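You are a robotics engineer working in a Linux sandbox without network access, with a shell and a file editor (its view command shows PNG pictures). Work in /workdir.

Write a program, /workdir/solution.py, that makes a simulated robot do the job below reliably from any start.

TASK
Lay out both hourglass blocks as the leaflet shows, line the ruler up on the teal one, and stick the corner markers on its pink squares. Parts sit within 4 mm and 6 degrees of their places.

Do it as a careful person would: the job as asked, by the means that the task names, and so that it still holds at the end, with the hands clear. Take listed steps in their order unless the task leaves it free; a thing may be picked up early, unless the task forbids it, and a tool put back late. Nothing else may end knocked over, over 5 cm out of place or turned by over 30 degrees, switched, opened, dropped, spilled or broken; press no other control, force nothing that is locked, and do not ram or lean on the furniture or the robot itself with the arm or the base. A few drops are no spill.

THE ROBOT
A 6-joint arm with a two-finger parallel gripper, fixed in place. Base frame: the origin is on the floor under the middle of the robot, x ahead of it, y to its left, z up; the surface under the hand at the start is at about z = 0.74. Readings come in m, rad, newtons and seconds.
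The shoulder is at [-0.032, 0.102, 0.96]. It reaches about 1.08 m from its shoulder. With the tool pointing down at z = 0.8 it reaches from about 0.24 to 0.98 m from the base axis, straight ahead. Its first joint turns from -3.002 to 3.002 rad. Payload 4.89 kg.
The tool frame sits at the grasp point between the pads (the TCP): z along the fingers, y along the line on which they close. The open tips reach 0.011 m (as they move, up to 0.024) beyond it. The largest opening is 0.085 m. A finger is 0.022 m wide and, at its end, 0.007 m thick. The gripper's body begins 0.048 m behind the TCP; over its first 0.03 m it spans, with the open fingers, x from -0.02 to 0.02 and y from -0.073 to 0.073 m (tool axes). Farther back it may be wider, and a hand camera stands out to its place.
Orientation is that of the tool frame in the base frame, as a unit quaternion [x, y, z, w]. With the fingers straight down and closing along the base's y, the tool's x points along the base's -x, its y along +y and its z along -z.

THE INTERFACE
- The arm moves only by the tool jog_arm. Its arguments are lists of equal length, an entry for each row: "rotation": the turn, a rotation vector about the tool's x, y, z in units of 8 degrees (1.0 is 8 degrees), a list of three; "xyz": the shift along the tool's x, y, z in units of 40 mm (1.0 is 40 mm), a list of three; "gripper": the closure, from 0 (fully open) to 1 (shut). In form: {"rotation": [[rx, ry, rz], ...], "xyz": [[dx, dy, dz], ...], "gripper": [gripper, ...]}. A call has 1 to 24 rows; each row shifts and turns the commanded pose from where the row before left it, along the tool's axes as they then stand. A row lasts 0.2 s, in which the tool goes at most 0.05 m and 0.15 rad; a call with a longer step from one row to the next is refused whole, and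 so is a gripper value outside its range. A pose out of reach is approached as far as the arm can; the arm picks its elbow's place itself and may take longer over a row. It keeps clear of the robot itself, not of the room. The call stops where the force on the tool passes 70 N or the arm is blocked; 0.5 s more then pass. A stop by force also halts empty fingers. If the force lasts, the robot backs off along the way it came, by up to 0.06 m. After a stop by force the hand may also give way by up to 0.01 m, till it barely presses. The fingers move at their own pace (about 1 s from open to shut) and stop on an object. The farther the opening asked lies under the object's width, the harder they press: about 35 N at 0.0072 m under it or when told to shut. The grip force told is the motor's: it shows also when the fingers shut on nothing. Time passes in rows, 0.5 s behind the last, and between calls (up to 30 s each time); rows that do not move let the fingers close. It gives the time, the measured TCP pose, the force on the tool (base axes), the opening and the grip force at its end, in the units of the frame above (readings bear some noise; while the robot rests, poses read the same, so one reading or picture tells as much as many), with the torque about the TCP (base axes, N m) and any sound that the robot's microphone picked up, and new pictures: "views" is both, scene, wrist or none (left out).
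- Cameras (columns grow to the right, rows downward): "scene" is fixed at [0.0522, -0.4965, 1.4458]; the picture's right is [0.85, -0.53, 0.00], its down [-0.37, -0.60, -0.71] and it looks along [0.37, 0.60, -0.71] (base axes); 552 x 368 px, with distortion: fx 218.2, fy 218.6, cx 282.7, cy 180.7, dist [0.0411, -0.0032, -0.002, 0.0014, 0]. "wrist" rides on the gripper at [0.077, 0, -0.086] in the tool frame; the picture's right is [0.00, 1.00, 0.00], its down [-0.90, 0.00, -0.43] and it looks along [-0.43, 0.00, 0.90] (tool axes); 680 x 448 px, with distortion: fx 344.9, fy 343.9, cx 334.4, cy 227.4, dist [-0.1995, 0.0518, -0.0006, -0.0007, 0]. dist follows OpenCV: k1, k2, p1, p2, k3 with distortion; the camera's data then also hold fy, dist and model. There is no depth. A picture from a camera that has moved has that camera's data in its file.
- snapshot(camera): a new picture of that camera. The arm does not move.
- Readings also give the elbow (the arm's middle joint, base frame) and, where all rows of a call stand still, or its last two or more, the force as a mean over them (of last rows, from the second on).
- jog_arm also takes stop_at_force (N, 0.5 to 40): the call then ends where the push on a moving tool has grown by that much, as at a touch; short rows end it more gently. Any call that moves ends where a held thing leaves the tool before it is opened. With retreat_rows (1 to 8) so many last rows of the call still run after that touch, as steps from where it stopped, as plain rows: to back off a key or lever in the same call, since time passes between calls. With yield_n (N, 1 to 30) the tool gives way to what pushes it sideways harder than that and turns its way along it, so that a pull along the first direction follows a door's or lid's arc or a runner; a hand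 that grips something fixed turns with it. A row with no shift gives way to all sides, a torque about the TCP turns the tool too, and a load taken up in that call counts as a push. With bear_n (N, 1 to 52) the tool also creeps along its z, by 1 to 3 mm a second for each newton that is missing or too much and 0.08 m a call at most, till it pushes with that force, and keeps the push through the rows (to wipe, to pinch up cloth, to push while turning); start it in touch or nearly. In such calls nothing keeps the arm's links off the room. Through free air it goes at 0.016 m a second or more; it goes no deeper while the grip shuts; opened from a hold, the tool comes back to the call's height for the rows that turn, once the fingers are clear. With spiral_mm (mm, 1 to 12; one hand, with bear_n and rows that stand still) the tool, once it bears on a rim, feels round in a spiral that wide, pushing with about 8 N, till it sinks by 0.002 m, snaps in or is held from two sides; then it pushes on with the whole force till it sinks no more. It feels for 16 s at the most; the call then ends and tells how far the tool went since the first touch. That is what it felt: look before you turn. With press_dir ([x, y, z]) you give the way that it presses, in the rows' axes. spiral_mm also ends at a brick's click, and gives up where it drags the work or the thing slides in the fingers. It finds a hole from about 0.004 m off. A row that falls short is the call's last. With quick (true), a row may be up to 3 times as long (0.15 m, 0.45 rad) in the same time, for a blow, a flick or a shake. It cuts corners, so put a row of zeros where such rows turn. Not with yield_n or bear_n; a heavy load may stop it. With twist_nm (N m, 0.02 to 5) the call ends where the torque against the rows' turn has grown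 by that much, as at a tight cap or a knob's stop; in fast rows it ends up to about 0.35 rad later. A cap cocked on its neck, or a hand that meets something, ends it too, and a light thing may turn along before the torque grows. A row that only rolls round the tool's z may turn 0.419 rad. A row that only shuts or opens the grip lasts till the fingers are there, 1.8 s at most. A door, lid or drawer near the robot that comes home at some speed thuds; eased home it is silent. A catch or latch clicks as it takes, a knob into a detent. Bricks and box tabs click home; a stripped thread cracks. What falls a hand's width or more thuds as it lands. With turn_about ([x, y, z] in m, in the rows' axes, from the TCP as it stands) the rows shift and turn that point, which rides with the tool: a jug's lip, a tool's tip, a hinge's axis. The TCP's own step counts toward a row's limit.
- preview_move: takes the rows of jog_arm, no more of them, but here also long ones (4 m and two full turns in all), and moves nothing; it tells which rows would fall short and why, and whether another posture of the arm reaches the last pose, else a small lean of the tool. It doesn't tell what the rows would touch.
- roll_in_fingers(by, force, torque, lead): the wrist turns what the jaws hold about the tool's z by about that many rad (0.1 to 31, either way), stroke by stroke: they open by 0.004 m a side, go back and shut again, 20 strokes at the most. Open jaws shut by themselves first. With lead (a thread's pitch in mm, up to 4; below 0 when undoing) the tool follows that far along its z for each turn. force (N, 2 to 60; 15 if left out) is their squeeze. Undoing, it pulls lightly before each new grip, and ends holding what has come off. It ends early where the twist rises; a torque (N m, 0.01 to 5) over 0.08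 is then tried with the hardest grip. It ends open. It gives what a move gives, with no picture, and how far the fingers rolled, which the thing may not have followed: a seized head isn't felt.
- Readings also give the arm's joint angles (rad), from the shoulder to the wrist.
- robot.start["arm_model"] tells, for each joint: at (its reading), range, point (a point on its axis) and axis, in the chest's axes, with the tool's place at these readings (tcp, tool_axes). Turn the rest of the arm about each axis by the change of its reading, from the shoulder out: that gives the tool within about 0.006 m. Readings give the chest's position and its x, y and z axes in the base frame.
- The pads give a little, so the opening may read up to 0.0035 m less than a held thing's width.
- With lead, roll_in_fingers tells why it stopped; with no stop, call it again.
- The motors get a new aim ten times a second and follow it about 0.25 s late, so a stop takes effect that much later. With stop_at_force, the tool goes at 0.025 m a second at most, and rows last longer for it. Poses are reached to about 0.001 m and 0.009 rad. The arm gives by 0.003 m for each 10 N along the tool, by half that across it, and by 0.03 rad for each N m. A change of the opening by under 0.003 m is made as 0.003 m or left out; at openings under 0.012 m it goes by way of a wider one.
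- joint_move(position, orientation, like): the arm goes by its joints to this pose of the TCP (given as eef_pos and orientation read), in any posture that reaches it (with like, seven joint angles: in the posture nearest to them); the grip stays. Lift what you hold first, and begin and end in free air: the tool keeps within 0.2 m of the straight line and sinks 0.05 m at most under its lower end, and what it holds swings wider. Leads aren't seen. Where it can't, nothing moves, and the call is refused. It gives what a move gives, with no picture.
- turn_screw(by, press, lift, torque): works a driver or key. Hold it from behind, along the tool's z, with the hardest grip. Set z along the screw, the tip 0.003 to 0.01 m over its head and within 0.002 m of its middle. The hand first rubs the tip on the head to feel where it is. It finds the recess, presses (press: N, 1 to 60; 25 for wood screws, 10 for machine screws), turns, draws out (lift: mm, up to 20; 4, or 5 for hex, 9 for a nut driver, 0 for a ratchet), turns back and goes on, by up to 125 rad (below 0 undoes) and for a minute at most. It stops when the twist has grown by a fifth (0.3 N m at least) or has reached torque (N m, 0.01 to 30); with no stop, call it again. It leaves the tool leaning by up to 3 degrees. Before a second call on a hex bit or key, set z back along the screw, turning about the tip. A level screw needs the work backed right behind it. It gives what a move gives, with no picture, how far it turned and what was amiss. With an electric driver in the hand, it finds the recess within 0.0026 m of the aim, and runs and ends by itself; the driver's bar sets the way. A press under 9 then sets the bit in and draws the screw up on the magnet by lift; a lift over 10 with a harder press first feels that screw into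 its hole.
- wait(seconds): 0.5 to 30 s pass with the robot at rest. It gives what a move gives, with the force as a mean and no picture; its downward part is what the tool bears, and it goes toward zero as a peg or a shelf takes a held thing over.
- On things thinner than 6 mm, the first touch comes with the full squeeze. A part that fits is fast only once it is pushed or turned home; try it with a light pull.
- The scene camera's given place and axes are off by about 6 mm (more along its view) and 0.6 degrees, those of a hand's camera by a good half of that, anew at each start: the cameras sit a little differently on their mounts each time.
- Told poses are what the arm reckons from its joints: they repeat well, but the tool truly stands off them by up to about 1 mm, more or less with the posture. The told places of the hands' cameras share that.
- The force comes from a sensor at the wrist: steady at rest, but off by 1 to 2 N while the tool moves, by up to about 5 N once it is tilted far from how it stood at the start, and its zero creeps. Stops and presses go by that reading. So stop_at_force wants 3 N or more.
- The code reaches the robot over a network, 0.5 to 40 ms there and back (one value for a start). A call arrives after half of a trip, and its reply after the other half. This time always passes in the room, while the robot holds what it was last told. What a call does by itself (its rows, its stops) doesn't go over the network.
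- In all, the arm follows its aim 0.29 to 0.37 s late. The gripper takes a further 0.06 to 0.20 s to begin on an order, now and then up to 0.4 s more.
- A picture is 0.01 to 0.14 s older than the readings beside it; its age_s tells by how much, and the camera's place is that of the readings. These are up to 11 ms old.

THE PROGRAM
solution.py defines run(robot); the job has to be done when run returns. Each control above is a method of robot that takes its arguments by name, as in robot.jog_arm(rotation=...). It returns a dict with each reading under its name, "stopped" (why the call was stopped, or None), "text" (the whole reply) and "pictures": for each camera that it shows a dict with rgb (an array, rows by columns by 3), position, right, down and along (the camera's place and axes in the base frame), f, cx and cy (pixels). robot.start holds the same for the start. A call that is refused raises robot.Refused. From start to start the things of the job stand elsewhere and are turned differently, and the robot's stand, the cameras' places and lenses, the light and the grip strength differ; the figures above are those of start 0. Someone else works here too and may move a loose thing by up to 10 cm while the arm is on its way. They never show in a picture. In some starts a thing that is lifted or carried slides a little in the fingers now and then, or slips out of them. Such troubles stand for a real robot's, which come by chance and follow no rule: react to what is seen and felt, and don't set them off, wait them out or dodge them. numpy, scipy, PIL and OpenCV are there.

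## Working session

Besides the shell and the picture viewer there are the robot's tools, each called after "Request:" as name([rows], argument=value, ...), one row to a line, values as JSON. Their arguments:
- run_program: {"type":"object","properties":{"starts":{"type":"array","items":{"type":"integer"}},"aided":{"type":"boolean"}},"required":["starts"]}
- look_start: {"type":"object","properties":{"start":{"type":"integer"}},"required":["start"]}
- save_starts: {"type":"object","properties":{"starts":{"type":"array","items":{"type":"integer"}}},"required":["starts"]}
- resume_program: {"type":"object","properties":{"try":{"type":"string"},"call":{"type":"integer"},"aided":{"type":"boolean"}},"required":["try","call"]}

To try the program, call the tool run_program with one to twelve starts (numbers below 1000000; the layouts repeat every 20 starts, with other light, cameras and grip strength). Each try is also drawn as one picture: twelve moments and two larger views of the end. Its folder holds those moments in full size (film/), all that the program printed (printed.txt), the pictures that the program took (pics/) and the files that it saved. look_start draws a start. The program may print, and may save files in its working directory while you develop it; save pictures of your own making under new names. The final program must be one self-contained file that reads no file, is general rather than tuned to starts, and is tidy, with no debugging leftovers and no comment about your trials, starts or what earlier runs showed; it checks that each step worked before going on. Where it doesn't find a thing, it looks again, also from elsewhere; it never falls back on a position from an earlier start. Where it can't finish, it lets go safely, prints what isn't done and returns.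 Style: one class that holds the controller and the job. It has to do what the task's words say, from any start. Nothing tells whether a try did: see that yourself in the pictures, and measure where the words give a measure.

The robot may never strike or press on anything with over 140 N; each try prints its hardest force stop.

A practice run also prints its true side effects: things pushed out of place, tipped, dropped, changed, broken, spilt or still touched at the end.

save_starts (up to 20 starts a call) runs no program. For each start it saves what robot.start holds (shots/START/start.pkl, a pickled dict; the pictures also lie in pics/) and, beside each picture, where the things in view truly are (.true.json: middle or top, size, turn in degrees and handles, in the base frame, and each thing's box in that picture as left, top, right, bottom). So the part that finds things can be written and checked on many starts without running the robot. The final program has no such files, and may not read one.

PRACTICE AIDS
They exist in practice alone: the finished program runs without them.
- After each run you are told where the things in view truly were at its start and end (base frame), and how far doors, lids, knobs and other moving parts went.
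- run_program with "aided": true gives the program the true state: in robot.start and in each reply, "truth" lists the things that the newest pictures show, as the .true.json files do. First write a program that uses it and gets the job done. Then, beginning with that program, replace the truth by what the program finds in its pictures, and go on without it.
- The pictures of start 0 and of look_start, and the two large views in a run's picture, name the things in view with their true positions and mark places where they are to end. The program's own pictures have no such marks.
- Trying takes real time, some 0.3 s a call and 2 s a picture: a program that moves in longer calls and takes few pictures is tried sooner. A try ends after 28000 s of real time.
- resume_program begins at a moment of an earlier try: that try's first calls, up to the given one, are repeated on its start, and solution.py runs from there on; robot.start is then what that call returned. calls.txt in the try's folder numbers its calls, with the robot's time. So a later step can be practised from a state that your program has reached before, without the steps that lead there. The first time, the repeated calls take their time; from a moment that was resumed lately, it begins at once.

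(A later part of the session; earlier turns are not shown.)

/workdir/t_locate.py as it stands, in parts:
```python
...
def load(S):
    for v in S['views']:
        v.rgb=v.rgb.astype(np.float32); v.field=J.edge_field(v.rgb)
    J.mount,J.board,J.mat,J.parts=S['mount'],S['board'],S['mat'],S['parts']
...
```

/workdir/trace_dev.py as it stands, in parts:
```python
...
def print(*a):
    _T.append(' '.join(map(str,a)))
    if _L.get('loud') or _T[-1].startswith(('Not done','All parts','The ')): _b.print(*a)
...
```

```bash
cd /workdir && cat src/e_hand.py
```

```text
    # ------------------------------------------------------------------ picking

    def finger_room(self, hand, width, gap, but=None):
        """How far the fingertips stay above everything, both at a grip and opened by `gap` a side."""
        tips = [at_height(rectangle(-half, side * opening / 2, half, side * (opening / 2 + thickness)),
                          height - tip_reach(opening))
                for opening, side, (half, thickness, height) in product((width, width + 2 * gap), (-1, 1), FINGER_TIERS)]
        return min(self.headroom(transform(hand, tip), self.others(but)) for tip in tips)

    def grip_on(self, part, choice):
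        """The hand's pose for gripping a part as low as the fingertips can go, and how far they had to rise for it."""
        grip = part.pose @ choice.spot @ twist(turn=(0, choice.lean, 0)) @ frame(z=tip_reach(choice.width))
        rise = max(0.0, 1.2 * MM - self.finger_room(grip, choice.width, choice.gap, part)) / grip[2, 2]
        return grip @ frame(z=rise), rise - 5 * MM * abs(choice.lean)

    def release_pose(self, kind, goal, in_hand):
        """The hand's pose that puts a held part at a goal; a marker goes whichever way round suits the wrist."""
        turns = np.arange(4 if kind == "marker" else 1) * np.pi / 2
        return min((goal @ frame(yaw=turn) @ np.linalg.inv(in_hand) for turn in turns),
                   key=lambda pose: abs(self.wrist_turn(pose)))

    def suits_arm(self, hand, opening):
        return abs(self.wrist_turn(hand)) < WRIST_LIMIT and self.leaflet_overlap(hand, opening) < 20 * MM

    @staticmethod
    def grip_spots(kind):
        """Where on a part the fingertips can go, each with the width gripped there.

        The ruler is taken by its knob and a marker by its sides or corners. A patch is taken by its
        apex and long side or, just to get it out of a tight place, across one of its sharp corners.
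        """
        turns = np.linspace(0, 2 * np.pi, {"patch": 2, "marker": 16, "ruler": 8}[kind], endpoint=False)
        if kind == "ruler":
            return [(frame(*KNOB, 12 * MM, turn), GRIP_WIDTH[kind]) for turn in turns]
        widths = GRIP_WIDTH[kind] * (abs(np.cos(turns)) + abs(np.sin(turns)))
        spots = [(frame(z=1.5 * MM, yaw=turn), width) for turn, width in zip(turns, widths)]
        if kind == "patch":
            corners = (frame(*PATCH_CORNERS[0], 1.5 * MM, -22.5 * DEG), frame(*PATCH_CORNERS[2], 1.5 * MM, 202.5 * DEG))
            spots += [(corner @ frame(x=depth - FINGER_HALF_WIDTH, yaw=turn), 2 * depth * np.tan(22.5 * DEG))
                      for corner, depth, turn in product(corners, (58 * MM, 36 * MM), turns)]
        return spots

    def grip_cost(self, part, choice, goal):
        """How awkward a way to grip a part is, and to put it at its goal; infinite if there is no room for it."""
        (grip, rise), opening = self.grip_on(part, choice), choice.width + 2 * choice.gap
        if rise > MOST_RISE[part.kind] or not self.suits_arm(grip, opening):
            return np.inf
        release = self.release_pose(part.kind, goal, between(grip, part.pose))
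        regrip = choice.width < GRIP_WIDTH[part.kind] - MM or not self.suits_arm(release, choice.width)
        cramped = (8 * MM - choice.gap + abs(choice.offset) + 2 * abs(choice.width - GRIP_WIDTH[part.kind])
                   + 4 * max(0.0, rise) + 4 * self.leaflet_overlap(grip, opening))
        return ((self.wrist_turn(grip) ** 2 + self.wrist_turn(release) ** 2) / 5 + 20 * regrip
                + cramped / (3 * MM) + 10 * abs(choice.lean) + 12 * abs(grip[2, 1]))

    def grip_choices(self, part, goal):
        """The ways to grip a part for which the fingers and the wrist have room, the best first.

        The hand may lean about the closing line, to stand upright on a leaning part or to gain reach.
        """
        fits = np.array([(8, 0), (5, 0), (3, 0)] + [(4, -7), (4, 7)] * (part.kind == "marker")) * MM
        for_reach, choices = np.array([0, -15, 15] + [-24, 24] * (part.kind == "ruler")) * DEG, []
        for spot, width in self.grip_spots(part.kind):
            slope = (part.pose @ spot)[2]
            leans = np.arctan2(slope[0], slope[2]) + for_reach
            for lean in (0.0, *leans[abs(leans) > 4 * DEG]):
                options = [SimpleNamespace(spot=spot @ frame(x=offset), lean=lean, width=width, gap=gap, offset=offset)
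                           for gap, offset in fits]
                for option in options:
                    option.cost = self.grip_cost(part, option, goal)
                choices.append(min(options, key=lambda option: option.cost))
        return sorted((choice for choice in choices if choice.cost < np.inf), key=lambda choice: choice.cost)

    def first_in_reach(self, part, choices):
        """The first choice that the arm can reach with some way to spare overhead, or None."""
        for choice in choices:
            grip = self.grip_on(part, choice)[0]
            above = grip @ frame(z=24 * MM)
            if self.reachable(raised(above, self.travel_height() + 0.04), above, grip):
                return choice
        return None

    def sight(self, part):
        """Looks at a part from two sides and updates its pose; the pictures, or None if it isn't there."""
        place = transform(part.pose, (*KNOB, 0) if part.kind == "ruler" else (0, 0, 0))
        gap = {"patch": 0.2, "marker": 0.17, "ruler": 0.24}[part.kind]
        side = 20 * DEG * (-1) ** self.failures_at(part)
        views = [self.look_at(place, self.arm_heading(place), gap, rolls) for rolls in ((0.0,), (side, -side))]
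        pose = self.locate(views, part)
        if pose is None:
            self.failures.append((part.kind, part.pose))
            self.forget(part)
            self.unsearched.append(place)
            return None
        part.pose = pose
        return views

    def pick(self, part, goal, views):
        """Picks up a part just sighted, in a way that suits its goal; tells whether it is in the hand."""
        kind, shape = part.kind, self.shapes[part.kind]
        choices = self.grip_choices(part, goal)
        choice = self.first_in_reach(part, choices[self.failures_at(part) % (len(choices) + 1):])
        self.failures.append((kind, part.pose))
        if choice is None:
            if kind == "patch" and not self.slide_clear(part):
                self.nudge(part)
            return False
        self.asked_opening = choice.width + 2 * choice.gap
        if not self.travel(self.grip_on(part, choice)[0] @ frame(z=24 * MM), self.travel_height()):
            return False
        views = [*views, self.look()]
        pose = self.fit(views, shape, part.pose, ANY_WAY if tilt_of(part.pose) > 0.1 * DEG else FLAT)
        if self.support(views[-1], shape, pose, slack=2.2) < 0.45:
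            return False
        part.pose = pose
        grip, rise = self.grip_on(part, choice)
        above = KNOB_TOP - 8 * MM if kind == "ruler" else 10 * MM
        if rise > MOST_RISE[kind] + 0.5 * MM or not self.move_exactly(grip @ frame(z=above), 0.01):
            return False
        self.move(self.aim @ frame(z=-above), 3 * MM, stop_at_force=5)
        if between(grip, self.hand())[2, 3] < 2.5 * MM:
            narrowest = min(choice.width, GRIP_WIDTH[kind])
            self.set_opening(narrowest - 5 * MM)
            if narrowest - 3 * MM < self.opening() < choice.width + 3 * MM:
                self.failures.pop()
                self.hold(part)
                self.move(frame(z=0.025) @ self.aim, 0.01)
                return self.still_held()
            self.set_opening(choice.width + 2 * choice.gap)
        self.move(self.aim @ frame(z=0.03), 0.015)
        return False

    def hold(self, part):
        """Notes how a part sits in the fingers. Where they lie flat on a marker's sides, they have turned it square."""
        self.forget(part)
        self.held, part.step, part.in_hand = part, None, between(self.hand(), part.pose)
        if part.kind == "marker":
            yaw = yaw_of(part.in_hand)
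            askew = wrap(yaw, np.pi / 2) if self.opening() > GRIP_WIDTH["marker"] + 1.5 * MM else 0.0
            part.in_hand = part.in_hand @ frame(yaw=askew - yaw)

    def still_held(self):
        """Whether the fingers still press on the part; if not, the place under them has to be searched."""
        if self.held and self.opening() < self.asked_opening + 1.5 * MM:
            self.held = None
            self.unsearched.append(self.hand()[:3, 3])
        return self.held is not None

    def see_held(self, view):
        """Updates how the part sits in the fingers; tells whether the picture shows it there."""
        part, shape = self.held, self.shapes[self.held.kind]

        def support(pose):
            return self.support(view, shape, pose, "patch" if part.kind == "patch" else None)

        spread = {"patch": (0.004, 0.002, 0.002, 0.02, 0.08, 0.02), "marker": (0.0003, 0, 0.0008, 0, 0.01, 0),
                  "ruler": (0.004, 0.002, 0.002, 0.02, 0.08, 0.05)}[part.kind]
        pose = self.fit([view], shape, view.hand @ part.in_hand, spread, (6, 4, 2, 2))
        if support(pose) < 0.75 and part.kind != "marker":
            grip = twist(-UP * tip_reach(GRIP_WIDTH[part.kind]))
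            slid = [view.hand @ grip @ twist(UP * drop, (0, pitch, 0)) @ frame(yaw=yaw) @ between(grip, part.in_hand)
                    for drop in (0, -3 * MM) for pitch in np.arange(-24, 25, 4) * DEG
                    for yaw in (np.arange(-15, 16, 1.5) * DEG if part.kind == "ruler" else (0,))]
            pose = max(pose, self.search([view], shape, slid, 12 * MM, spread), key=support)
        if support(pose) < 0.4:
            return False
        # A part can only have slid downward; a rise is an error along the line of sight.
        seen = between(view.hand, pose)
        sight = seen[:3, 3] - CAMERA_PLACE
        part.in_hand = twist(sight * min(0.0, part.in_hand[2, 3] - seen[2, 3]) / sight[2]) @ seen
        return True

    # ------------------------------------------------------------------ putting down

    def hover(self, goal):
        """Carries the held part to a little above a goal; tells whether it got there."""
        pose = frame(z=0.024) @ self.release_pose(self.held.kind, goal, self.held.in_hand)
        arrived = self.travel(pose, self.travel_height())
        return self.still_held() and arrived

    def lower(self, goal):
        """Lowers the held part onto a goal; tells whether it got there with nothing in its way."""
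        release = self.release_pose(self.held.kind, goal, self.held.in_hand)
        if self.move_exactly(frame(z=11 * MM) @ release, 0.01):
            press = 1.5 * MM if self.held.kind == "marker" else 2.5 * MM
            self.move(frame(z=-11 * MM - press) @ self.aim, 2 * MM, stop_at_force=3)
        return self.still_held() and self.hand()[2, 3] < release[2, 3] + 3 * MM

    def let_go(self, height):
        """Opens the fingers from a part that rests at a height, and draws the hand back."""
        part, self.held = self.held, None
        landed = self.hand() @ part.in_hand
        part.pose = frame(landed[0, 3], landed[1, 3], height, yaw_of(landed))
        self.parts.append(part)
        self.set_opening(self.opening() + 5 * MM)
        self.move(frame(z=0.03) @ self.aim, 0.01)

    def set_aside(self, goal_yaw):
        """Puts the held part on a free spot of the mat, turned toward a yaw as far as the wrist allows."""
        part = self.held
        if tilt_of(part.in_hand) > MOST_LEAN[part.kind]:
            lowest = self.body(part.kind, part.in_hand)[:, 2].min()
            part.in_hand = frame(*part.in_hand[:2, 3], lowest, yaw_of(part.in_hand))
        part.pose = self.hand() @ part.in_hand
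        spot = self.free_spot(part)
        goals = [frame(*spot, goal_yaw + turn * DEG) for turn in (0, 30, -30, 60, -60, 90, -90, 135, -135, 180)]
        goal = next((goal for goal in goals
                     if self.suits_arm(self.release_pose(part.kind, goal, part.in_hand), self.opening())), goals[0])
        self.hover(goal)
        if self.held:
            self.lower(goal)
        if self.held:
            self.let_go(goal[2, 3])

    def slide(self, part, shift):
        """Slides a patch over the board, the shut fingers pressing lightly on it; tells whether that went well."""
        top = self.scaled_outline(part.kind, part.pose, 1).mean(axis=0)
        touch = frame(*top[:2], top[2] + tip_reach(0), self.arm_heading(top))
        self.asked_opening = 0.0
        if not self.travel(frame(z=12 * MM) @ touch, self.travel_height()):
            return False
        self.move(frame(z=-3 * MM) @ touch, 2 * MM, stop_at_force=3)
        start, pressing = self.hand(), bool(self.state["stopped"]) and self.hand()[2, 3] < touch[2, 3] + 3 * MM
        for rests in (3, 1, 1):
            left = shift - (self.hand()[:2, 3] - start[:2, 3])
            if not pressing or np.linalg.norm(left) < 0.5 * MM:
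                break
            self.follow([self.aim] * rests + self.route(self.aim, frame(*left) @ self.aim, 2 * MM), bear_n=4)
            pressing = not self.state["stopped"]
            self.aim[2, 3] = self.hand()[2, 3] - 1.5 * MM * pressing
        part.pose = frame(*(self.hand()[:2, 3] - start[:2, 3])) @ part.pose
        self.move(frame(z=0.025) @ self.aim, 0.01)
        return pressing

    def slide_clear(self, part):
        """Slides a patch on the board to the nearest place where it can be gripped; tells whether that was done."""
        underside, start = at_height(PATCH_CORNERS * 0.95, 0), part.pose
        if abs(start[2, 3] - self.board[2, 3]) > MM:
            return False
        for reach, way in product((0.014, 0.026, 0.04), yaw_of(self.board) + np.arange(0, 360, 22.5) * DEG):
            shift = reach * np.array([np.cos(way), np.sin(way)])
            stages = [frame(*shift * share) @ start for share in (0.3, 0.6, 1.0)]
            if all(abs(self.headroom(transform(stage, underside), self.others(part))) < MM for stage in stages):
                part.pose = stages[-1]
                roomy = self.is_on_board(part) and self.grip_choices(part, part.pose)
                part.pose = start
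                if roomy:
                    return self.slide(part, shift)
        return False

    def nudge(self, part):
        """Pushes a patch along what hems its long side in, toward the board's front or its nearer end."""
        behind_board = between(part.pose, self.board @ frame(y=0.2))
        for side in np.array([1, -1]) * np.sign(behind_board[0, 3]):
            places = transform(levelled(part.pose), [(side * x, -0.01, tip_reach(0) + 2 * MM) for x in (0.048, -0.025)])
            start, end = (frame(*place, self.arm_heading(places[0])) for place in places)
            if all(self.finger_room(pose, 0, 0, part) > MM and self.suits_arm(pose, 0) for pose in (start, end)):
                self.asked_opening = 0.0
                if self.travel(frame(z=0.015) @ start, self.travel_height()):
                    if self.move(start, 3 * MM, stop_at_force=4):
                        self.move(end, 4 * MM, stop_at_force=4)
                    self.move(frame(z=0.03) @ self.aim, 0.01)
                self.forget(part)
                self.unsearched.append(places[1])
                return
```

```bash
cd /workdir && cat src/f_job.py; cat trace_dev.py; cat exp_hem.py
```

```text
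    # ------------------------------------------------------------------ the job

    @staticmethod
    def leaflet_steps():
        """Every part's place in the board's frame, in the leaflet's order."""
        def step(name, kind, colour, block, place, aside=(0.0, 0.0)):
            return SimpleNamespace(name=name, kind=kind, colour=colour, block=block, place=place,
                                   aside=np.array(aside), tries=0, trims=0)

        steps = [step(f"the {colour} {side} patch of block {block + 1}", "patch", colour, block,
                      frame(*BLOCK_CENTRES[block], yaw=turn) @ frame(y=PATCH_FROM_CENTRE), aside)
                 for block, colours in enumerate(BLOCK_COLOURS) for colour, (side, turn, aside) in zip(colours, SIDES)]
        overhang = RULER_HALF - BLOCK / 2
        ruler = frame(*BLOCK_CENTRES[1]) @ frame(overhang, -overhang, THICKNESS["patch"])
        steps.append(step("the ruler", "ruler", "pink", 1, ruler))
        return steps + [step(f"corner marker {number + 1}", "marker", "white", 1, frame(x, y, THICKNESS["ruler"]))
                        for number, (x, y) in enumerate(PINK_SQUARES)]

    def part_of(self, step):
        return next((part for part in self.parts if part.step is step), None)

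    def goal_of(self, step):
        """Where a step's part belongs now. A marker's place rides on the ruler."""
        if step.kind != "marker":
            return self.board @ step.place
        ruler_step = next(other for other in self.steps if other.kind == "ruler")
        ruler = self.part_of(ruler_step)
        return (ruler.pose if ruler else self.goal_of(ruler_step)) @ step.place

    def is_near(self, part, step, limits):
        """Whether a part lies within a distance and an angle of a step's place."""
        error = between(self.goal_of(step), part.pose)
        turn = wrap(yaw_of(error), np.pi / 2 if step.kind == "marker" else 2 * np.pi)
        return (np.linalg.norm(error[:2, 3]) < limits[0] and abs(turn) < limits[1]
                and abs(error[2, 3]) < 2 * MM and tilt_of(error) < 2 * DEG)

    def laid_over(self, step):
        """The parts of later steps that lie higher on a step's block."""
        height = self.goal_of(step)[2, 3] + 2 * MM
        return [part for part in self.parts if part.step and part.step.block == step.block and part.pose[2, 3] > height]

    def is_done(self, step, at_last=False):
        """Whether a step's part is in its place: closely so, as long as that is easy to improve."""
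        part, settled = self.part_of(step), at_last or step.trims >= 3 or self.laid_over(step)
        return bool(part) and self.is_near(part, step, ALLOWED if settled else GOOD[step.kind])

    def inspect(self, block):
        """Looks at a block from above and measures the board and all that has been laid there."""
        def view_block():
            place = transform(self.board, (*BLOCK_CENTRES[block], 0))
            return self.look_at(place, yaw_of(self.board) + np.pi / 2, 0.21)

        before, view = self.board, view_block()
        if not self.track_board(view) or distance(before, self.board) > 0.015:
            if distance(before, self.board) == 0 and not self.find_board_again():
                return
            view = view_block()
            self.track_board(view)
        for step in self.steps:
            part = self.part_of(step)
            if part and step.block == block:
                self.measure(view, part)

    def measure(self, view, part):
        """Updates a laid part's pose from a picture; if it isn't there, its place has to be searched."""
        shape = self.shapes[part.kind]
        higher = [other for other in self.parts if other.pose[2, 3] > part.pose[2, 3] + 2 * MM]
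        view = self.behind(view, [self.cover(p.kind, p.pose) for p in higher + [part] * (part.kind == "ruler")])
        pose = self.fit([view], shape, levelled(part.pose), FLAT)
        if self.support(view, shape, pose) < 0.7:
            other = self.search([view], shape, self.variants(part.kind, levelled(part.pose)), 12 * MM, FLAT)
            pose = max(pose, other, key=lambda p: self.support(view, shape, p))
        # The ruler tints a patch under it and blurs its edges, so there only a clear shift is believed.
        veiled = self.meets_ruler(self.scaled_outline(part.kind, pose, 0.1), higher)
        wrong_colour = part.kind == "patch" and not veiled and self.colour_of(view, "patch", pose) != part.colour
        if wrong_colour or self.support(view, shape, pose) < 0.45:
            self.forget(part)
            self.unsearched.append(part.pose[:3, 3])
        elif not veiled or distance(pose, part.pose) > 1.8 * MM:
            part.pose = pose

    def lay(self, step):
        """Takes the held part to its step's place, or for a patch to just beside it; else sets it aside."""
        part = self.held
        for _ in range(4):
            goal = self.landing(step)
            release = self.release_pose(part.kind, goal, part.in_hand)
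            by_corner = abs(self.opening() - GRIP_WIDTH[part.kind]) > 3 * MM
            if by_corner or tilt_of(release) > MOST_LEAN[part.kind] or not self.suits_arm(release, self.opening()):
                break
            if not self.hover(goal):
                break
            view = self.look()
            if not self.see_held(view) or not (self.track_board(view) or self.find_board_again()):
                break
            if not self.still_held():
                break
            if distance(goal, self.landing(step)) < 8 * MM:
                if self.lower(self.landing(step)):
                    self.let_go(goal[2, 3])
                    part.step = step
                    return
                self.unsearched.append(goal[:3, 3])
                break
        if self.still_held():
            self.set_aside(yaw_of(self.goal_of(step)))

    def landing(self, step):
        """Where the held part is set down: as near its place as leaves room for the fingers."""
        goal = self.goal_of(step)
        for share in (1.0, 1.2, 1.4):
            landing = frame(*(self.board[:2, :2] @ step.aside * share)) @ goal
            release = self.release_pose(step.kind, landing, self.held.in_hand)
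            if self.finger_room(release, GRIP_WIDTH[step.kind], 3.5 * MM) > -1.5 * MM:
                break
        return landing

    def choose(self, step):
        """The most promising loose part for a step, looked for anew if there is none."""
        if all(self.failures_at(part) > 1 for part in self.spares(step)):
            self.survey(step)
        goal = self.goal_of(step)
        return min(self.spares(step), default=None,
                   key=lambda part: 5 * (self.failures_at(part) + distance(part.pose, goal) - 2 * part.support)
                   - 20 * self.is_on_board(part) + min((c.cost for c in self.grip_choices(part, goal)), default=40))

    def is_on_board(self, part):
        return overlap(self.body(part.kind, part.pose), transform(self.board, at_height(BOARD * 0.92, 0)))

    def in_the_way(self, step, part):
        """The topmost of what has to go before a step: strays on the board, and later parts on top of its own."""
        strays = [p for p in self.parts if p.step is None and self.is_on_board(p) and self.failures_at(p) < 3]
        topmost = max(strays + self.laid_over(step), key=lambda p: p.pose[2, 3], default=None)
        return None if topmost is part else topmost

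    def clear_away(self, part):
        views = self.sight(part)
        if views and self.is_on_board(part) and self.pick(part, levelled(part.pose), views):
            self.set_aside(yaw_of(part.pose))

    def work_on(self, step):
        """One go at bringing a step nearer to done."""
        part, goal = self.part_of(step) or self.choose(step), self.goal_of(step)
        if part is None:
            step.tries += 3
        elif self.in_the_way(step, part):
            self.clear_away(self.in_the_way(step, part))
        elif part.step and part.kind == "patch" and self.is_near(part, step, SLIDING):
            step.trims += distance(part.pose, goal) < 5 * MM
            if not self.slide(part, goal[:2, 3] - part.pose[:2, 3]):
                part.step = None
        else:
            was_laid, part.step = bool(part.step), None
            step.trims += was_laid
            self.asked_opening = GRIP_WIDTH[part.kind] + 16 * MM
            views, near_enough = self.sight(part), SLIDING if part.kind == "patch" else GOOD[part.kind]
            if views and not was_laid and self.is_near(part, step, near_enough):
                part.step = step
            elif views and self.pick(part, goal, views):
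                self.lay(step)
        while self.unsearched:
            self.scan(self.unsearched.pop(), 0.3)
        if self.part_of(step):
            self.inspect(step.block)

    def do_steps(self):
        """Works on the first step that isn't done, till a last look at both blocks finds none."""
        checked = False
        while True:
            step = next((step for step in self.steps if not self.is_done(step)), None)
            if step is None and checked or step is not None and step.tries >= 20:
                return
            checked = step is None
            if checked:
                for block in range(len(BLOCK_CENTRES)):
                    self.inspect(block)
            else:
                step.tries += 1
                self.work_on(step)

    def get_ready(self):
        """Finds the board, calibrates the hand's camera on it and lists the loose parts.

        The mat's place follows from the board's in the first picture, before anyone can have shifted that.
        """
        first_view = None
        for _ in range(3):
            view = self.find_board()
            if view is not None and first_view is None:
                first_view, self.mat = view, self.board @ frame(z=-BOARD_THICKNESS)
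            if view is not None and self.calibrate(view):
                guess = frame(*self.mat[:2, 3], self.board[2, 3], yaw_of(self.mat))
                board = self.fit([first_view], self.shapes["board"], guess, FLAT, (10, 6, 4, 2, 2))
                self.mat = board @ frame(z=-BOARD_THICKNESS)
                self.survey()
                return True
        return False

    def withdraw(self):
        """Puts down whatever is still held and takes the open hand up and away from the work."""
        if self.still_held():
            self.set_aside(yaw_of(self.hand() @ self.held.in_hand))
        self.asked_opening = FULL_OPENING
        if self.mat is not None:
            self.travel(self.mat @ frame(0, -0.08, 0.25, np.pi / 2), self.mat[2, 3] + 0.15)

    def run(self):
        try:
            if self.get_ready():
                self.do_steps()
            else:
                print("The layout board wasn't found.")
        except self.robot.Refused as refusal:
            print(f"The robot refused a move: {refusal}")
        self.withdraw()
        left = [step.name for step in self.steps if not self.is_done(step, at_last=True)]
        print("Not done: " + ", ".join(left) + "." if left else "All parts are in their places.")


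def run(robot):
    HourglassJob(robot).run()
# ---- development tracing (not part of the final program)
import pickle as _pk, time as _t, functools as _f
np.set_printoptions(suppress=True,precision=1,linewidth=170)
def _p(p): return '(%.1f %.1f %.1f y%.1f t%.1f)'%(*(p[:3,3]*1000),yaw_of(p)/DEG,tilt_of(p)/DEG)
import builtins as _b
_T=[]
def print(*a):
    _T.append(' '.join(map(str,a)))
    if _L.get('loud') or _T[-1].startswith(('Not done','All parts','The ')): _b.print(*a)
_V=[]; _L={'truth':None,'n':0}
class _Robot:
    def __init__(s,r): s.r=r; s.start=r.start; s.Refused=r.Refused
    def __getattr__(s,k):
        f=getattr(s.r,k)
        def g(**kw):
            o=f(**kw); _L['n']+=1
            if o.get('truth') and k=='snapshot': _L['truth']=o['truth']
            _V.append((k,kw,o))
            if o.get('stopped') and 'changed by as much' not in o['stopped']: print('   STOPPED',_L['n'],o['stopped'][:150],o.get('ft_force'))
            for l in o['text'].split('\n'):
                if 'sound' in l or 'hear' in l or 'click' in l or 'thud' in l: print('   SOUND',_L['n'],l[:150])
            if k=='preview_move' and 'would fall short' in o['text']: print('   short',o['text'][17:130])
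            return o
        return g
def _wrap(name,say):
    f=getattr(HourglassJob,name)
    def g(self,*a,**k):
        r=f(self,*a,**k); t=say(self,r,*a)
        if t: print('%4.0f #%d %s %s'%(self.state['time'],_L['n'],name,t))
        return r
    setattr(HourglassJob,name,g)
def _err(s,st):
    p=s.part_of(st); e=between(s.goal_of(st),p.pose); d=between(s.board,p.pose)[:2,3]-between(s.board,s.goal_of(st))[:2,3]
    return '%d:%.1f,%.1f,%.1f'%([i for i,x in enumerate(s.steps) if x is st][0],*(d*1000),wrap(yaw_of(e),np.pi/2 if st.kind=='marker' else 2*np.pi)/DEG)
_wrap('find_board',lambda s,r:_p(s.board) if r is not None else 'NONE')
_wrap('calibrate',lambda s,r,v:'%s %s mount %s'%(r,_p(s.board),s.mount[:3,3]*1000))
_wrap('get_ready',lambda s,r:'mat '+_p(s.mat))
def _loose(s): return ' '.join('%s-%s'%(p.colour[0],p.kind[0])+str((between(s.mat,p.pose)[:3,3]*1000).round().astype(int).tolist()).replace(' ','') for p in s.parts if not p.step)
_wrap('survey',lambda s,r,*a:_loose(s))
_wrap('sight',lambda s,r,p:'%s %s %s'%(p.colour,p.kind,_p(p.pose) if r is not None else 'GONE'))
_wrap('pick',lambda s,r,p,g,v:'%s %s w %.1f'%(r or 'FAILED',_p(p.pose),s.opening()*1000)+(' in hand '+_p(p.in_hand) if r else ''))
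_wrap('see_held',lambda s,r,v:'%s %s sup %.2f'%(r or 'FAILED',_p(s.held.in_hand),s.support(v,s.shapes[s.held.kind],v.hand@s.held.in_hand,'patch' if s.held.kind=='patch' else None)))
_wrap('follow',lambda s,r,*a:('MISS %s'%((s.hand()[:3,3]-s.aim[:3,3])*1000)) if np.linalg.norm(s.hand()[:3,3]-s.aim[:3,3])>0.0035 else None)
_wrap('first_in_reach',lambda s,r,p,c:None if r is None or (r.lean==0 and r.gap>0.007 and r.cost<20) else 'CHOICE turn %.0f lean %.0f gap %.0f off %.0f w %.0f'%(yaw_of(r.spot)/DEG,r.lean/DEG,r.gap/MM,r.offset/MM,r.width/MM))
_wrap('hover',lambda s,r,g:None if r else 'FAILED')
_wrap('find_board_again',lambda s,r:'AGAIN %s'%r)
_wrap('board_in',lambda s,r,*a:('BOARD SEARCH '+(_p(r) if r is not None else 'none')) if s.parts else None)
_wrap('set_aside',lambda s,r,*a:'ASIDE')
_wrap('slide_clear',lambda s,r,*a:'ROOM %s'%r)
_wrap('nudge',lambda s,r,*a:'ROOM')
_wrap('lower',lambda s,r,g:'%s dz %.1f'%(r or 'FAILED',((s.hand()@s.held.in_hand)[2,3]-g[2,3])*1000) if s.held else 'LOST')
_wrap('clear_away',lambda s,r,p:'CLEAR')
_wrap('scan',lambda s,r,p,g:'SCAN '+_loose(s) if g<0.4 else None)
_wrap('slide',lambda s,r,p,sh:'%s %s'%(r or 'FAILED',sh*1000))
_wrap('measure',lambda s,r,v,p:None if any(q is p for q in s.parts) else 'MISSING '+p.step.name)
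_wrap('inspect',lambda s,r,b:' '.join(_err(s,st) for st in s.steps if st.block==b and s.part_of(st))+' B'+_p(s.board))
_STATE=None
def _main(j): j.run()
def run(robot):
    if _STATE:
        import base64,zlib
        j=HourglassJob.__new__(HourglassJob); d=_pk.loads(zlib.decompress(base64.b64decode(_STATE))); _L['n']=d.pop('n'); vars(j).update(d); j.robot=_Robot(robot); j.shapes=j.kit_shapes(); j.get_ready=lambda:True
    else: j=HourglassJob(_Robot(robot))
    _L['loud']=type(robot).__name__=='Fake'; _L['job']=j; t0=_t.process_time()
    try: _main(j)
    finally:
        print('cpu %.0f s, pictures %d'%(_t.process_time()-t0,sum(k=='snapshot' for k,_,_ in _V)))
        if type(robot).__name__!='Fake':
            for k,kw,o in _V:
                for p in (o.get('pictures') or {}).values(): p['rgb']=None
            open('trace.txt','w').write('\n'.join(_T)+'\n')
            _pk.dump((dict(robot.start),_V),open('log.pkl','wb'))
def _main(j):
    j.get_ready()
    r=next(p for p in j.parts if p.kind=='ruler'); v=j.sight(r); g=j.mat@frame(0.36,-0.01,0,0)@frame(yaw=yaw_of(between(j.mat,r.pose)))
    j.pick(r,g,v) and j.hover(g) and j.lower(g) and j.let_go(g[2,3])
    for st,place in ((j.steps[0],frame(-0.02,-0.09-0.0275-0.017,-0.012)),(j.steps[1],frame(0.165+0.0275+0.017,-0.02,-0.012,np.pi/2))):
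        goal=j.board@place
        p=min(j.spares(st),key=lambda p:min((c.cost for c in j.grip_choices(p,goal)),default=99)); j.asked_opening=0.07; v=j.sight(p)
        if not (v and j.pick(p,goal,v) and j.hover(goal) and j.lower(goal)): continue
        j.let_go(goal[2,3])
        a=goal@frame(0,-0.047,tip_reach(0)+0.002,np.pi/2); j.asked_opening=0
        j.travel(frame(z=0.02)@a,j.travel_height()); j.move(a,0.003,stop_at_force=4); j.move(a@frame(x=0.025),0.002,stop_at_force=3); j.move(frame(z=0.03)@j.aim,0.01)
        j.parts=[q for q in j.parts if q is p or q.step or q.colour!=p.colour]; keep=j.spares
        j.spares=lambda s:[q for q in keep(s) if distance(q.pose,goal)<0.25]
        for _ in range(7):
            if j.is_done(st): break
            j.work_on(st)
        del j.spares
    j.withdraw()
```

```bash
cd /workdir && python3 - <<'E'
import pickle, numpy as np
np.set_printoptions(suppress=True,precision=4,linewidth=170)
st,V=pickle.load(open('runs/023_start0/log.pkl','rb'))
for i in list(range(76,82))+list(range(92,98))+list(range(151,157))+list(range(210,216))+list(range(226,232)):
    k,kw,o=V[i]
    print(i+1,k,len(kw.get('xyz',[])),kw.get('stop_at_force'),np.array(o.get('eef_pos',[0])),np.array(o.get('ft_force',[0])),(o.get('stopped') or '')[:90])
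E
sed -n 1,200p runs/023_start0/trace.txt | cut -c1-260 | grep -v short | sed -n 1,80p
```

```text
77 snapshot 0 None [0] [0] 
78 jog_arm 5 None [0.5018 0.2116 0.7889] [-0.1  0.5  0. ] 
79 jog_arm 7 4 [0.5019 0.2116 0.774 ] [ 0.4 -0.3  0.1] 
80 jog_arm 20 4 [0.4819 0.2325 0.774 ] [-0.2  0.1  0. ] stopped in row 10: the force on the tool changed by as much as was asked; the commanded po
81 jog_arm 5 None [0.4815 0.2322 0.8037] [-0.3  0.5 -1. ] 
82 preview_move 5 None [0] [0] 
93 snapshot 0 None [0] [0] 
94 jog_arm 6 None [0.4945 0.2212 0.7886] [-0.5 -0.1  0.2] 
95 jog_arm 7 4 [0.4945 0.2213 0.7741] [-0.1  0.4 -0.3] 
96 jog_arm 20 4 [0.4808 0.2359 0.7742] [ 0.   0.2 -0.3] stopped in row 7: the force on the tool changed by as much as was asked; the commanded pos
97 jog_arm 5 None [0.4802 0.2355 0.8033] [ 0.2  0.2 -0.8] 
98 preview_move 5 None [0] [0] 
152 snapshot 0 None [0] [0] 
153 jog_arm 6 None [0.4922 0.2247 0.7881] [-0.2  0.  -0.2] 
154 jog_arm 7 4 [0.4924 0.2247 0.7733] [-0.3  0.  -0.2] 
155 jog_arm 20 4 [0.4756 0.2418 0.7739] [ 0.  -0.5 -0.4] stopped in row 8: the force on the tool changed by as much as was asked; the commanded pos
156 jog_arm 5 None [0.4752 0.2414 0.8029] [ 0.   0.2 -0.3] 
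157 preview_move 5 None [0] [0] 
211 snapshot 0 None [0] [0] 
212 jog_arm 6 None [0.4832 0.233  0.7872] [ 0.4  0.2 -0.3] 
213 jog_arm 7 4 [0.4831 0.233  0.7721] [ 0.   0.  -0.2] 
214 jog_arm 20 4 [0.4326 0.2857 0.7723] [ 0.1 -0.2 -0.7] 
215 jog_arm 5 None [0.4328 0.2858 0.802 ] [-0.4  0.2 -1.1] 
216 preview_move 5 None [0] [0] 
227 snapshot 0 None [0] [0] 
228 jog_arm 6 None [0.442  0.277  0.7867] [-0.4  0.  -0.7] 
229 jog_arm 7 4 [0.4421 0.2771 0.7719] [-0.6  0.2 -0.3] 
230 jog_arm 20 4 [0.3916 0.3299 0.7722] [ 0.  -0.1 -0.3] 
231 jog_arm 5 None [0.3917 0.3302 0.8021] [-0.1 -0.2 -0.9] 
232 preview_move 4 None [0] [0] 
   3 #3 find_board (569.9 320.1 760.6 y-45.3 t0.0)
  19 #18 calibrate True (573.8 321.8 760.0 y-45.3 t0.0) mount [-3.3  0.7  1.8]
  31 #27 survey w-p[-222,19,-1] w-p[86,-181,0] t-p[-214,-161,-2] w-p[257,-143,4] n-p[-48,-206,-1] w-m[-257,-59,1] p-r[333,36,0] w-p[396,-171,2] t-p[-317,20,-2] n-p[-395,-176,2] w-m[-378,100,-1] w-m[-427,12,-1]
  31 #27 get_ready mat (573.7 321.7 748.0 y-45.2 t0.0)
  39 #33 sight pink ruler (833.8 111.3 748.0 y75.5 t0.0)
  48 #40 pick True (833.8 111.2 748.0 y75.5 t0.0) w 21.6 in hand (-9.4 -8.7 -36.3 y90.0 t0.3)
  54 #44 lower True dz -0.1
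  62 #52 sight navy patch (394.9 210.7 748.0 y-69.5 t0.0)
  75 #62 pick True (394.9 210.8 748.0 y-69.5 t0.0) w 55.2 in hand (0.5 -0.2 -21.3 y-0.0 t0.1)
  80 #65 lower True dz 0.1
  98 #77 sight navy patch (475.4 253.0 748.0 y-45.7 t0.0)
  98 #77 slide_clear ROOM False
 106 #81 nudge ROOM
 106 #81 pick FAILED (475.4 253.0 748.0 y-45.7 t0.0) w 0.0
 111 #87 scan SCAN w-p[-222,19,-1] w-p[86,-182,-1] t-p[-214,-159,-1] w-p[257,-143,4] w-m[-257,-59,1] w-p[396,-171,2] t-p[-317,20,-2] w-m[-378,100,-1] w-m[-427,12,-1] p-r[359,-10,0] n-p[-33,-116,0]
 114 #93 sight navy patch (468.1 263.2 748.0 y-45.6 t0.0)
 114 #93 slide_clear ROOM False
 122 #97 nudge ROOM
 122 #97 pick FAILED (468.1 263.2 748.0 y-45.6 t0.0) w 0.0
 126 #103 scan SCAN w-p[-222,19,-1] w-p[86,-182,-2] t-p[-214,-159,-1] w-p[257,-143,4] w-m[-257,-59,1] w-p[396,-171,2] t-p[-317,20,-2] w-m[-378,100,-1] w-m[-427,12,-1] p-r[359,-10,0] n-p[-37,-116,0]
 143 #118 scan SCAN w-p[-222,20,-2] w-p[86,-181,-1] t-p[-213,-161,-1] w-p[257,-143,4] n-p[-38,-119,-7] w-m[-257,-60,1] p-r[360,-9,0] w-p[396,-171,2] t-p[-317,20,0] n-p[-395,-176,2]
 146 #121 scan SCAN w-p[-224,19,2] w-p[86,-181,-1] t-p[-213,-161,-1] w-p[257,-143,4] n-p[-38,-119,-7] w-m[-258,-61,0] p-r[360,-9,0] w-p[396,-171,2] t-p[-318,20,-5] n-p[-395,-176,2] w-m[-378,100,-1]
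 149 #124 scan SCAN w-p[-224,19,2] w-p[86,-181,-1] t-p[-213,-160,1] w-p[257,-143,4] n-p[-38,-119,-7] w-m[-258,-61,0] p-r[360,-9,0] w-p[396,-171,2] t-p[-318,20,-5] n-p[-397,-176,-1] w-m[-378,100,-1]
 152 #127 scan SCAN w-p[-224,19,2] w-p[86,-181,-1] t-p[-213,-160,1] w-p[257,-143,4] n-p[-38,-119,-7] w-m[-258,-61,0] p-r[360,-9,0] w-p[396,-171,2] t-p[-315,18,0] n-p[-397,-177,2] w-m[-378,100,-1]
 156 #130 scan SCAN w-p[-224,19,2] w-p[86,-181,-1] t-p[-213,-160,1] w-p[257,-143,4] n-p[-38,-119,-7] w-m[-258,-61,0] p-r[360,-9,0] w-p[396,-171,2] t-p[-315,18,0] n-p[-397,-177,2] w-m[-374,98,-2]
 160 #133 scan SCAN w-p[-224,19,2] w-p[87,-181,-4] t-p[-213,-160,1] w-p[257,-143,4] n-p[-36,-116,2] w-m[-258,-61,0] p-r[360,-9,0] w-p[396,-171,2] t-p[-315,18,0] n-p[-397,-177,2] w-m[-374,98,-2]
 163 #136 scan SCAN w-p[-224,19,2] w-p[87,-181,-4] t-p[-213,-160,1] w-p[257,-144,2] n-p[-36,-116,2] w-m[-258,-61,0] p-r[360,-9,0] w-p[397,-172,-1] t-p[-315,18,0] n-p[-397,-177,2] w-m[-374,98,-2]
 166 #138 follow MISS [-2.  -2.9 -1.3]
 166 #139 scan SCAN w-p[-224,19,2] w-p[87,-181,-4] t-p[-213,-160,1] w-p[256,-143,-1] n-p[-36,-116,2] w-m[-258,-61,0] p-r[360,-9,0] w-p[396,-171,2] t-p[-315,18,0] n-p[-397,-177,2] w-m[-374,98,-2]
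 169 #142 follow MISS [-1.9 -3.  -0.7]
 169 #143 scan SCAN w-p[-224,19,2] w-p[87,-181,-4] t-p[-213,-160,1] w-p[256,-143,-1] n-p[-36,-116,2] w-m[-258,-61,0] p-r[359,-8,1] w-p[396,-171,2] t-p[-315,18,0] n-p[-397,-177,2] w-m[-374,98,-2]
 172 #146 scan SCAN w-p[-224,19,2] w-p[87,-181,-4] t-p[-213,-160,1] w-p[256,-143,-1] n-p[-36,-116,2] w-m[-258,-61,0] p-r[359,-10,0] w-p[396,-171,2] t-p[-315,18,0] n-p[-397,-177,2] w-m[-374,98,-2]
 172 #146 survey w-p[-224,19,2] w-p[87,-181,-4] t-p[-213,-160,1] w-p[256,-143,-1] n-p[-36,-116,2] w-m[-258,-61,0] p-r[359,-10,0] w-p[396,-171,2] t-p[-315,18,0] n-p[-397,-177,2] w-m[-374,98,-2]
 178 #152 sight navy patch (465.6 266.3 748.0 y-45.5 t0.0)
 178 #152 slide_clear ROOM False
 186 #156 nudge ROOM
 186 #156 pick FAILED (465.6 266.3 748.0 y-45.5 t0.0) w 0.0
 190 #162 scan SCAN w-p[-224,19,2] w-p[86,-181,-1] t-p[-214,-159,-1] w-p[256,-143,-1] w-m[-258,-61,0] p-r[359,-10,0] w-p[396,-171,2] t-p[-315,18,0] n-p[-397,-177,2] w-m[-374,98,-2] n-p[-49,-116,0]
 207 #177 scan SCAN w-p[-222,20,-1] w-p[86,-181,0] t-p[-213,-161,-1] w-p[257,-143,3] n-p[-50,-116,1] w-m[-256,-59,1] p-r[360,-9,0] w-p[395,-171,2] t-p[-316,21,-1] n-p[-395,-176,2] w-m[-426,11,0]
 210 #180 scan SCAN w-p[-224,19,1] w-p[86,-181,0] t-p[-213,-161,-1] w-p[257,-143,3] n-p[-50,-116,1] w-m[-258,-61,0] p-r[360,-9,0] w-p[395,-171,2] t-p[-318,20,-5] n-p[-395,-176,2] w-m[-426,11,0] w-m[-378,100,-2]
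 213 #183 scan SCAN w-p[-224,19,1] w-p[86,-181,0] t-p[-213,-160,1] w-p[257,-143,3] n-p[-50,-116,1] w-m[-258,-61,0] p-r[360,-9,0] w-p[395,-171,2] t-p[-318,20,-5] n-p[-396,-177,-1] w-m[-426,11,0] w-m[-378,100,-2]
 216 #186 scan SCAN w-p[-224,19,1] w-p[86,-181,0] t-p[-213,-160,1] w-p[257,-143,3] n-p[-50,-116,1] w-m[-258,-61,0] p-r[360,-9,0] w-p[395,-171,2] t-p[-315,18,0] n-p[-397,-177,1] w-m[-426,11,0] w-m[-378,100,-2]
 219 #189 scan SCAN w-p[-224,19,1] w-p[86,-181,0] t-p[-213,-160,1] w-p[257,-143,3] n-p[-50,-116,1] w-m[-258,-61,0] p-r[360,-9,0] w-p[395,-171,2] t-p[-315,18,-2] n-p[-397,-177,1] w-m[-426,11,0] w-m[-374,98,-2]
 224 #192 scan SCAN w-p[-224,19,1] w-p[87,-181,-4] t-p[-213,-160,1] w-p[257,-143,3] n-p[-46,-119,8] w-m[-258,-61,0] p-r[360,-9,0] w-p[395,-171,2] t-p[-315,18,-2] n-p[-397,-177,1] w-m[-426,11,0] w-m[-374,98,-2]
 227 #195 scan SCAN w-p[-224,19,1] w-p[87,-181,-4] t-p[-213,-160,1] w-p[257,-144,2] n-p[-46,-119,8] w-m[-258,-61,0] p-r[360,-9,0] w-p[397,-172,-1] t-p[-315,18,-2] n-p[-397,-177,1] w-m[-426,11,0] w-m[-374,98,-2]
 230 #198 scan SCAN w-p[-224,19,1] w-p[87,-181,-4] t-p[-213,-160,1] w-p[256,-142,-1] n-p[-46,-119,8] w-m[-258,-61,0] p-r[360,-9,0] w-p[396,-170,2] t-p[-315,18,-2] n-p[-397,-177,1] w-m[-426,11,0] w-m[-374,98,-2]
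 233 #202 scan SCAN w-p[-224,19,1] w-p[87,-181,-4] t-p[-213,-160,1] w-p[256,-142,-1] n-p[-46,-119,8] w-m[-258,-61,0] p-r[359,-9,1] w-p[396,-170,2] t-p[-315,18,-2] n-p[-397,-177,1] w-m[-426,11,0] w-m[-374,98,-2]
 236 #205 scan SCAN w-p[-224,19,1] w-p[87,-181,-4] t-p[-213,-160,1] w-p[256,-142,-1] n-p[-46,-119,8] w-m[-258,-61,0] p-r[359,-9,0] w-p[396,-170,2] t-p[-315,18,-2] n-p[-397,-177,1] w-m[-426,11,0] w-m[-374,98,-2]
 236 #205 survey w-p[-224,19,1] w-p[87,-181,-4] t-p[-213,-160,1] w-p[256,-142,-1] n-p[-46,-119,8] w-m[-258,-61,0] p-r[359,-9,0] w-p[396,-170,2] t-p[-315,18,-2] n-p[-397,-177,1] w-m[-426,11,0] w-m[-374,98,-2]
 241 #211 sight navy patch (456.9 274.9 747.6 y-45.7 t0.7)
 241 #211 slide_clear ROOM False
 253 #215 nudge ROOM
 253 #215 pick FAILED (456.9 274.9 747.6 y-45.7 t0.7) w 0.0
 258 #221 scan SCAN w-p[-224,19,1] w-p[86,-182,-1] t-p[-214,-159,-1] w-p[256,-142,-1] w-m[-258,-61,0] p-r[359,-9,0] w-p[396,-170,2] t-p[-315,18,-2] n-p[-397,-177,1] w-m[-426,11,0] w-m[-374,98,-2] n-p[-109,-114,0]
 262 #227 sight navy patch (415.8 318.6 748.0 y-45.8 t0.0)
 262 #227 slide_clear ROOM False
 273 #231 nudge ROOM
 273 #231 pick FAILED (415.8 318.6 748.0 y-45.8 t0.0) w 0.0
 277 #237 scan SCAN w-p[-224,19,1] w-p[86,-182,-1] t-p[-215,-161,-4] w-p[256,-142,-1] w-m[-256,-59,1] p-r[359,-9,0] w-p[396,-170,2] t-p[-315,18,-2] n-p[-397,-177,1] w-m[-426,11,0] w-m[-374,98,-2] n-p[-171,-112,0]
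 281 #243 sight navy patch (373.1 364.4 748.0 y-48.3 t0.0)
 281 #244 first_in_reach CHOICE turn -23 lean 0 gap 8 off 0 w 30
 292 #251 pick True (373.0 364.5 748.0 y-48.4 t0.0) w 30.0 in hand (37.1 -4.0 -24.7 y22.3 t0.1)
 301 #255 lower True dz 0.4
 303 #257 set_aside ASIDE
 321 #269 scan SCAN w-p[-222,19,-2] w-p[86,-181,0] t-p[-213,-161,-1] w-p[257,-143,3] w-m[-256,-60,1] p-r[360,-9,0] w-p[396,-171,2] t-p[-316,20,-2] n-p[-325,-110,3] n-p[-395,-176,2] w-m[-378,99,-1] w-m[-426,11,0]
 324 #272 scan SCAN w-p[-223,19,2] w-p[86,-181,0] t-p[-213,-161,-1] w-p[257,-143,3] w-m[-258,-61,0] p-r[360,-9,0] w-p[396,-171,2] t-p[-318,20,-5] n-p[-325,-110,3] n-p[-395,-176,2] w-m[-378,100,-1] w-m[-426,11,0]
 327 #275 scan SCAN w-p[-223,19,2] w-p[86,-181,0] t-p[-213,-160,1] w-p[257,-143,3] w-m[-257,-59,-1] p-r[360,-9,0] w-p[396,-171,2] t-p[-318,20,-5] n-p[-325,-110,3] n-p[-396,-176,-1] w-m[-378,100,-1] w-m[-426,11,0]
 331 #278 scan SCAN w-p[-223,19,2] w-p[86,-181,0] t-p[-213,-160,1] w-p[257,-143,3] w-m[-257,-59,-1] p-r[360,-9,0] w-p[396,-171,2] t-p[-318,20,-5] n-p[-323,-110,-3] n-p[-397,-177,1] w-m[-378,100,-1] w-m[-426,11,0]
 334 #281 scan SCAN w-p[-223,19,2] w-p[86,-181,0] t-p[-213,-160,1] w-p[257,-143,3] w-m[-257,-59,-1] p-r[360,-9,0] w-p[396,-171,2] t-p[-318,20,-5] n-p[-323,-110,-3] n-p[-397,-177,1] w-m[-374,98,-2] w-m[-426,11,0]
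 339 #284 scan SCAN w-p[-223,19,2] w-p[87,-181,-4] t-p[-213,-160,1] w-p[257,-143,3] w-m[-257,-59,-1] p-r[360,-9,0] w-p[396,-171,2] t-p[-318,20,-5] n-p[-323,-110,-3] n-p[-397,-177,1] w-m[-374,98,-2] w-m[-426,11,0]
 342 #287 scan SCAN w-p[-223,19,2] w-p[87,-181,-4] t-p[-213,-160,1] w-p[257,-144,2] w-m[-257,-59,-1] p-r[360,-9,0] w-p[397,-171,-1] t-p[-318,20,-5] n-p[-323,-110,-3] n-p[-397,-177,1] w-m[-374,98,-2] w-m[-426,11,0]
 345 #290 scan SCAN w-p[-223,19,2] w-p[87,-181,-4] t-p[-213,-160,1] w-p[256,-143,-1] w-m[-257,-59,-1] p-r[360,-9,0] w-p[396,-171,1] t-p[-318,20,-5] n-p[-323,-110,-3] n-p[-397,-177,1] w-m[-374,98,-2] w-m[-426,11,0]
 349 #294 scan SCAN w-p[-223,19,2] w-p[87,-181,-4] t-p[-213,-160,1] w-p[256,-143,-1] w-m[-257,-59,-1] p-r[359,-9,1] w-p[396,-171,1] t-p[-318,20,-5] n-p[-323,-110,-3] n-p[-397,-177,1] w-m[-374,98,-2] w-m[-426,11,0]
 352 #297 scan SCAN w-p[-223,19,2] w-p[87,-181,-4] t-p[-213,-160,1] w-p[256,-143,-1] w-m[-257,-59,-1] p-r[359,-10,0] w-p[396,-171,1] t-p[-318,20,-5] n-p[-323,-110,-3] n-p[-397,-177,1] w-m[-374,98,-2] w-m[-426,11,0]
 352 #297 survey w-p[-223,19,2] w-p[87,-181,-4] t-p[-213,-160,1] w-p[256,-143,-1] w-m[-257,-59,-1] p-r[359,-10,0] w-p[396,-171,1] t-p[-318,20,-5] n-p[-323,-110,-3] n-p[-397,-177,1] w-m[-374,98,-2] w-m[-426,11,0]
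 360 #303 sight white patch (429.8 493.7 748.0 y44.7 t0.0)
 363 #306 pick FAILED (429.8 493.7 748.0 y44.7 t0.0) w 70.0
cpu 70 s, pictures 82
```

```bash
cd /workdir && ls runs/023_start0 runs/023_start0/film
```

```text
runs/023_start0:
calls.txt
film
film.png
log.pkl
pics
printed.txt
solution.py
trace.txt

runs/023_start0/film:
00_0s.png
01_22s.png
02_39s.png
03_62s.png
04_87s.png
05_105s.png
06_133s.png
07_160s.png
08_203s.png
09_253s.png
10_296s.png
11_366s.png
```

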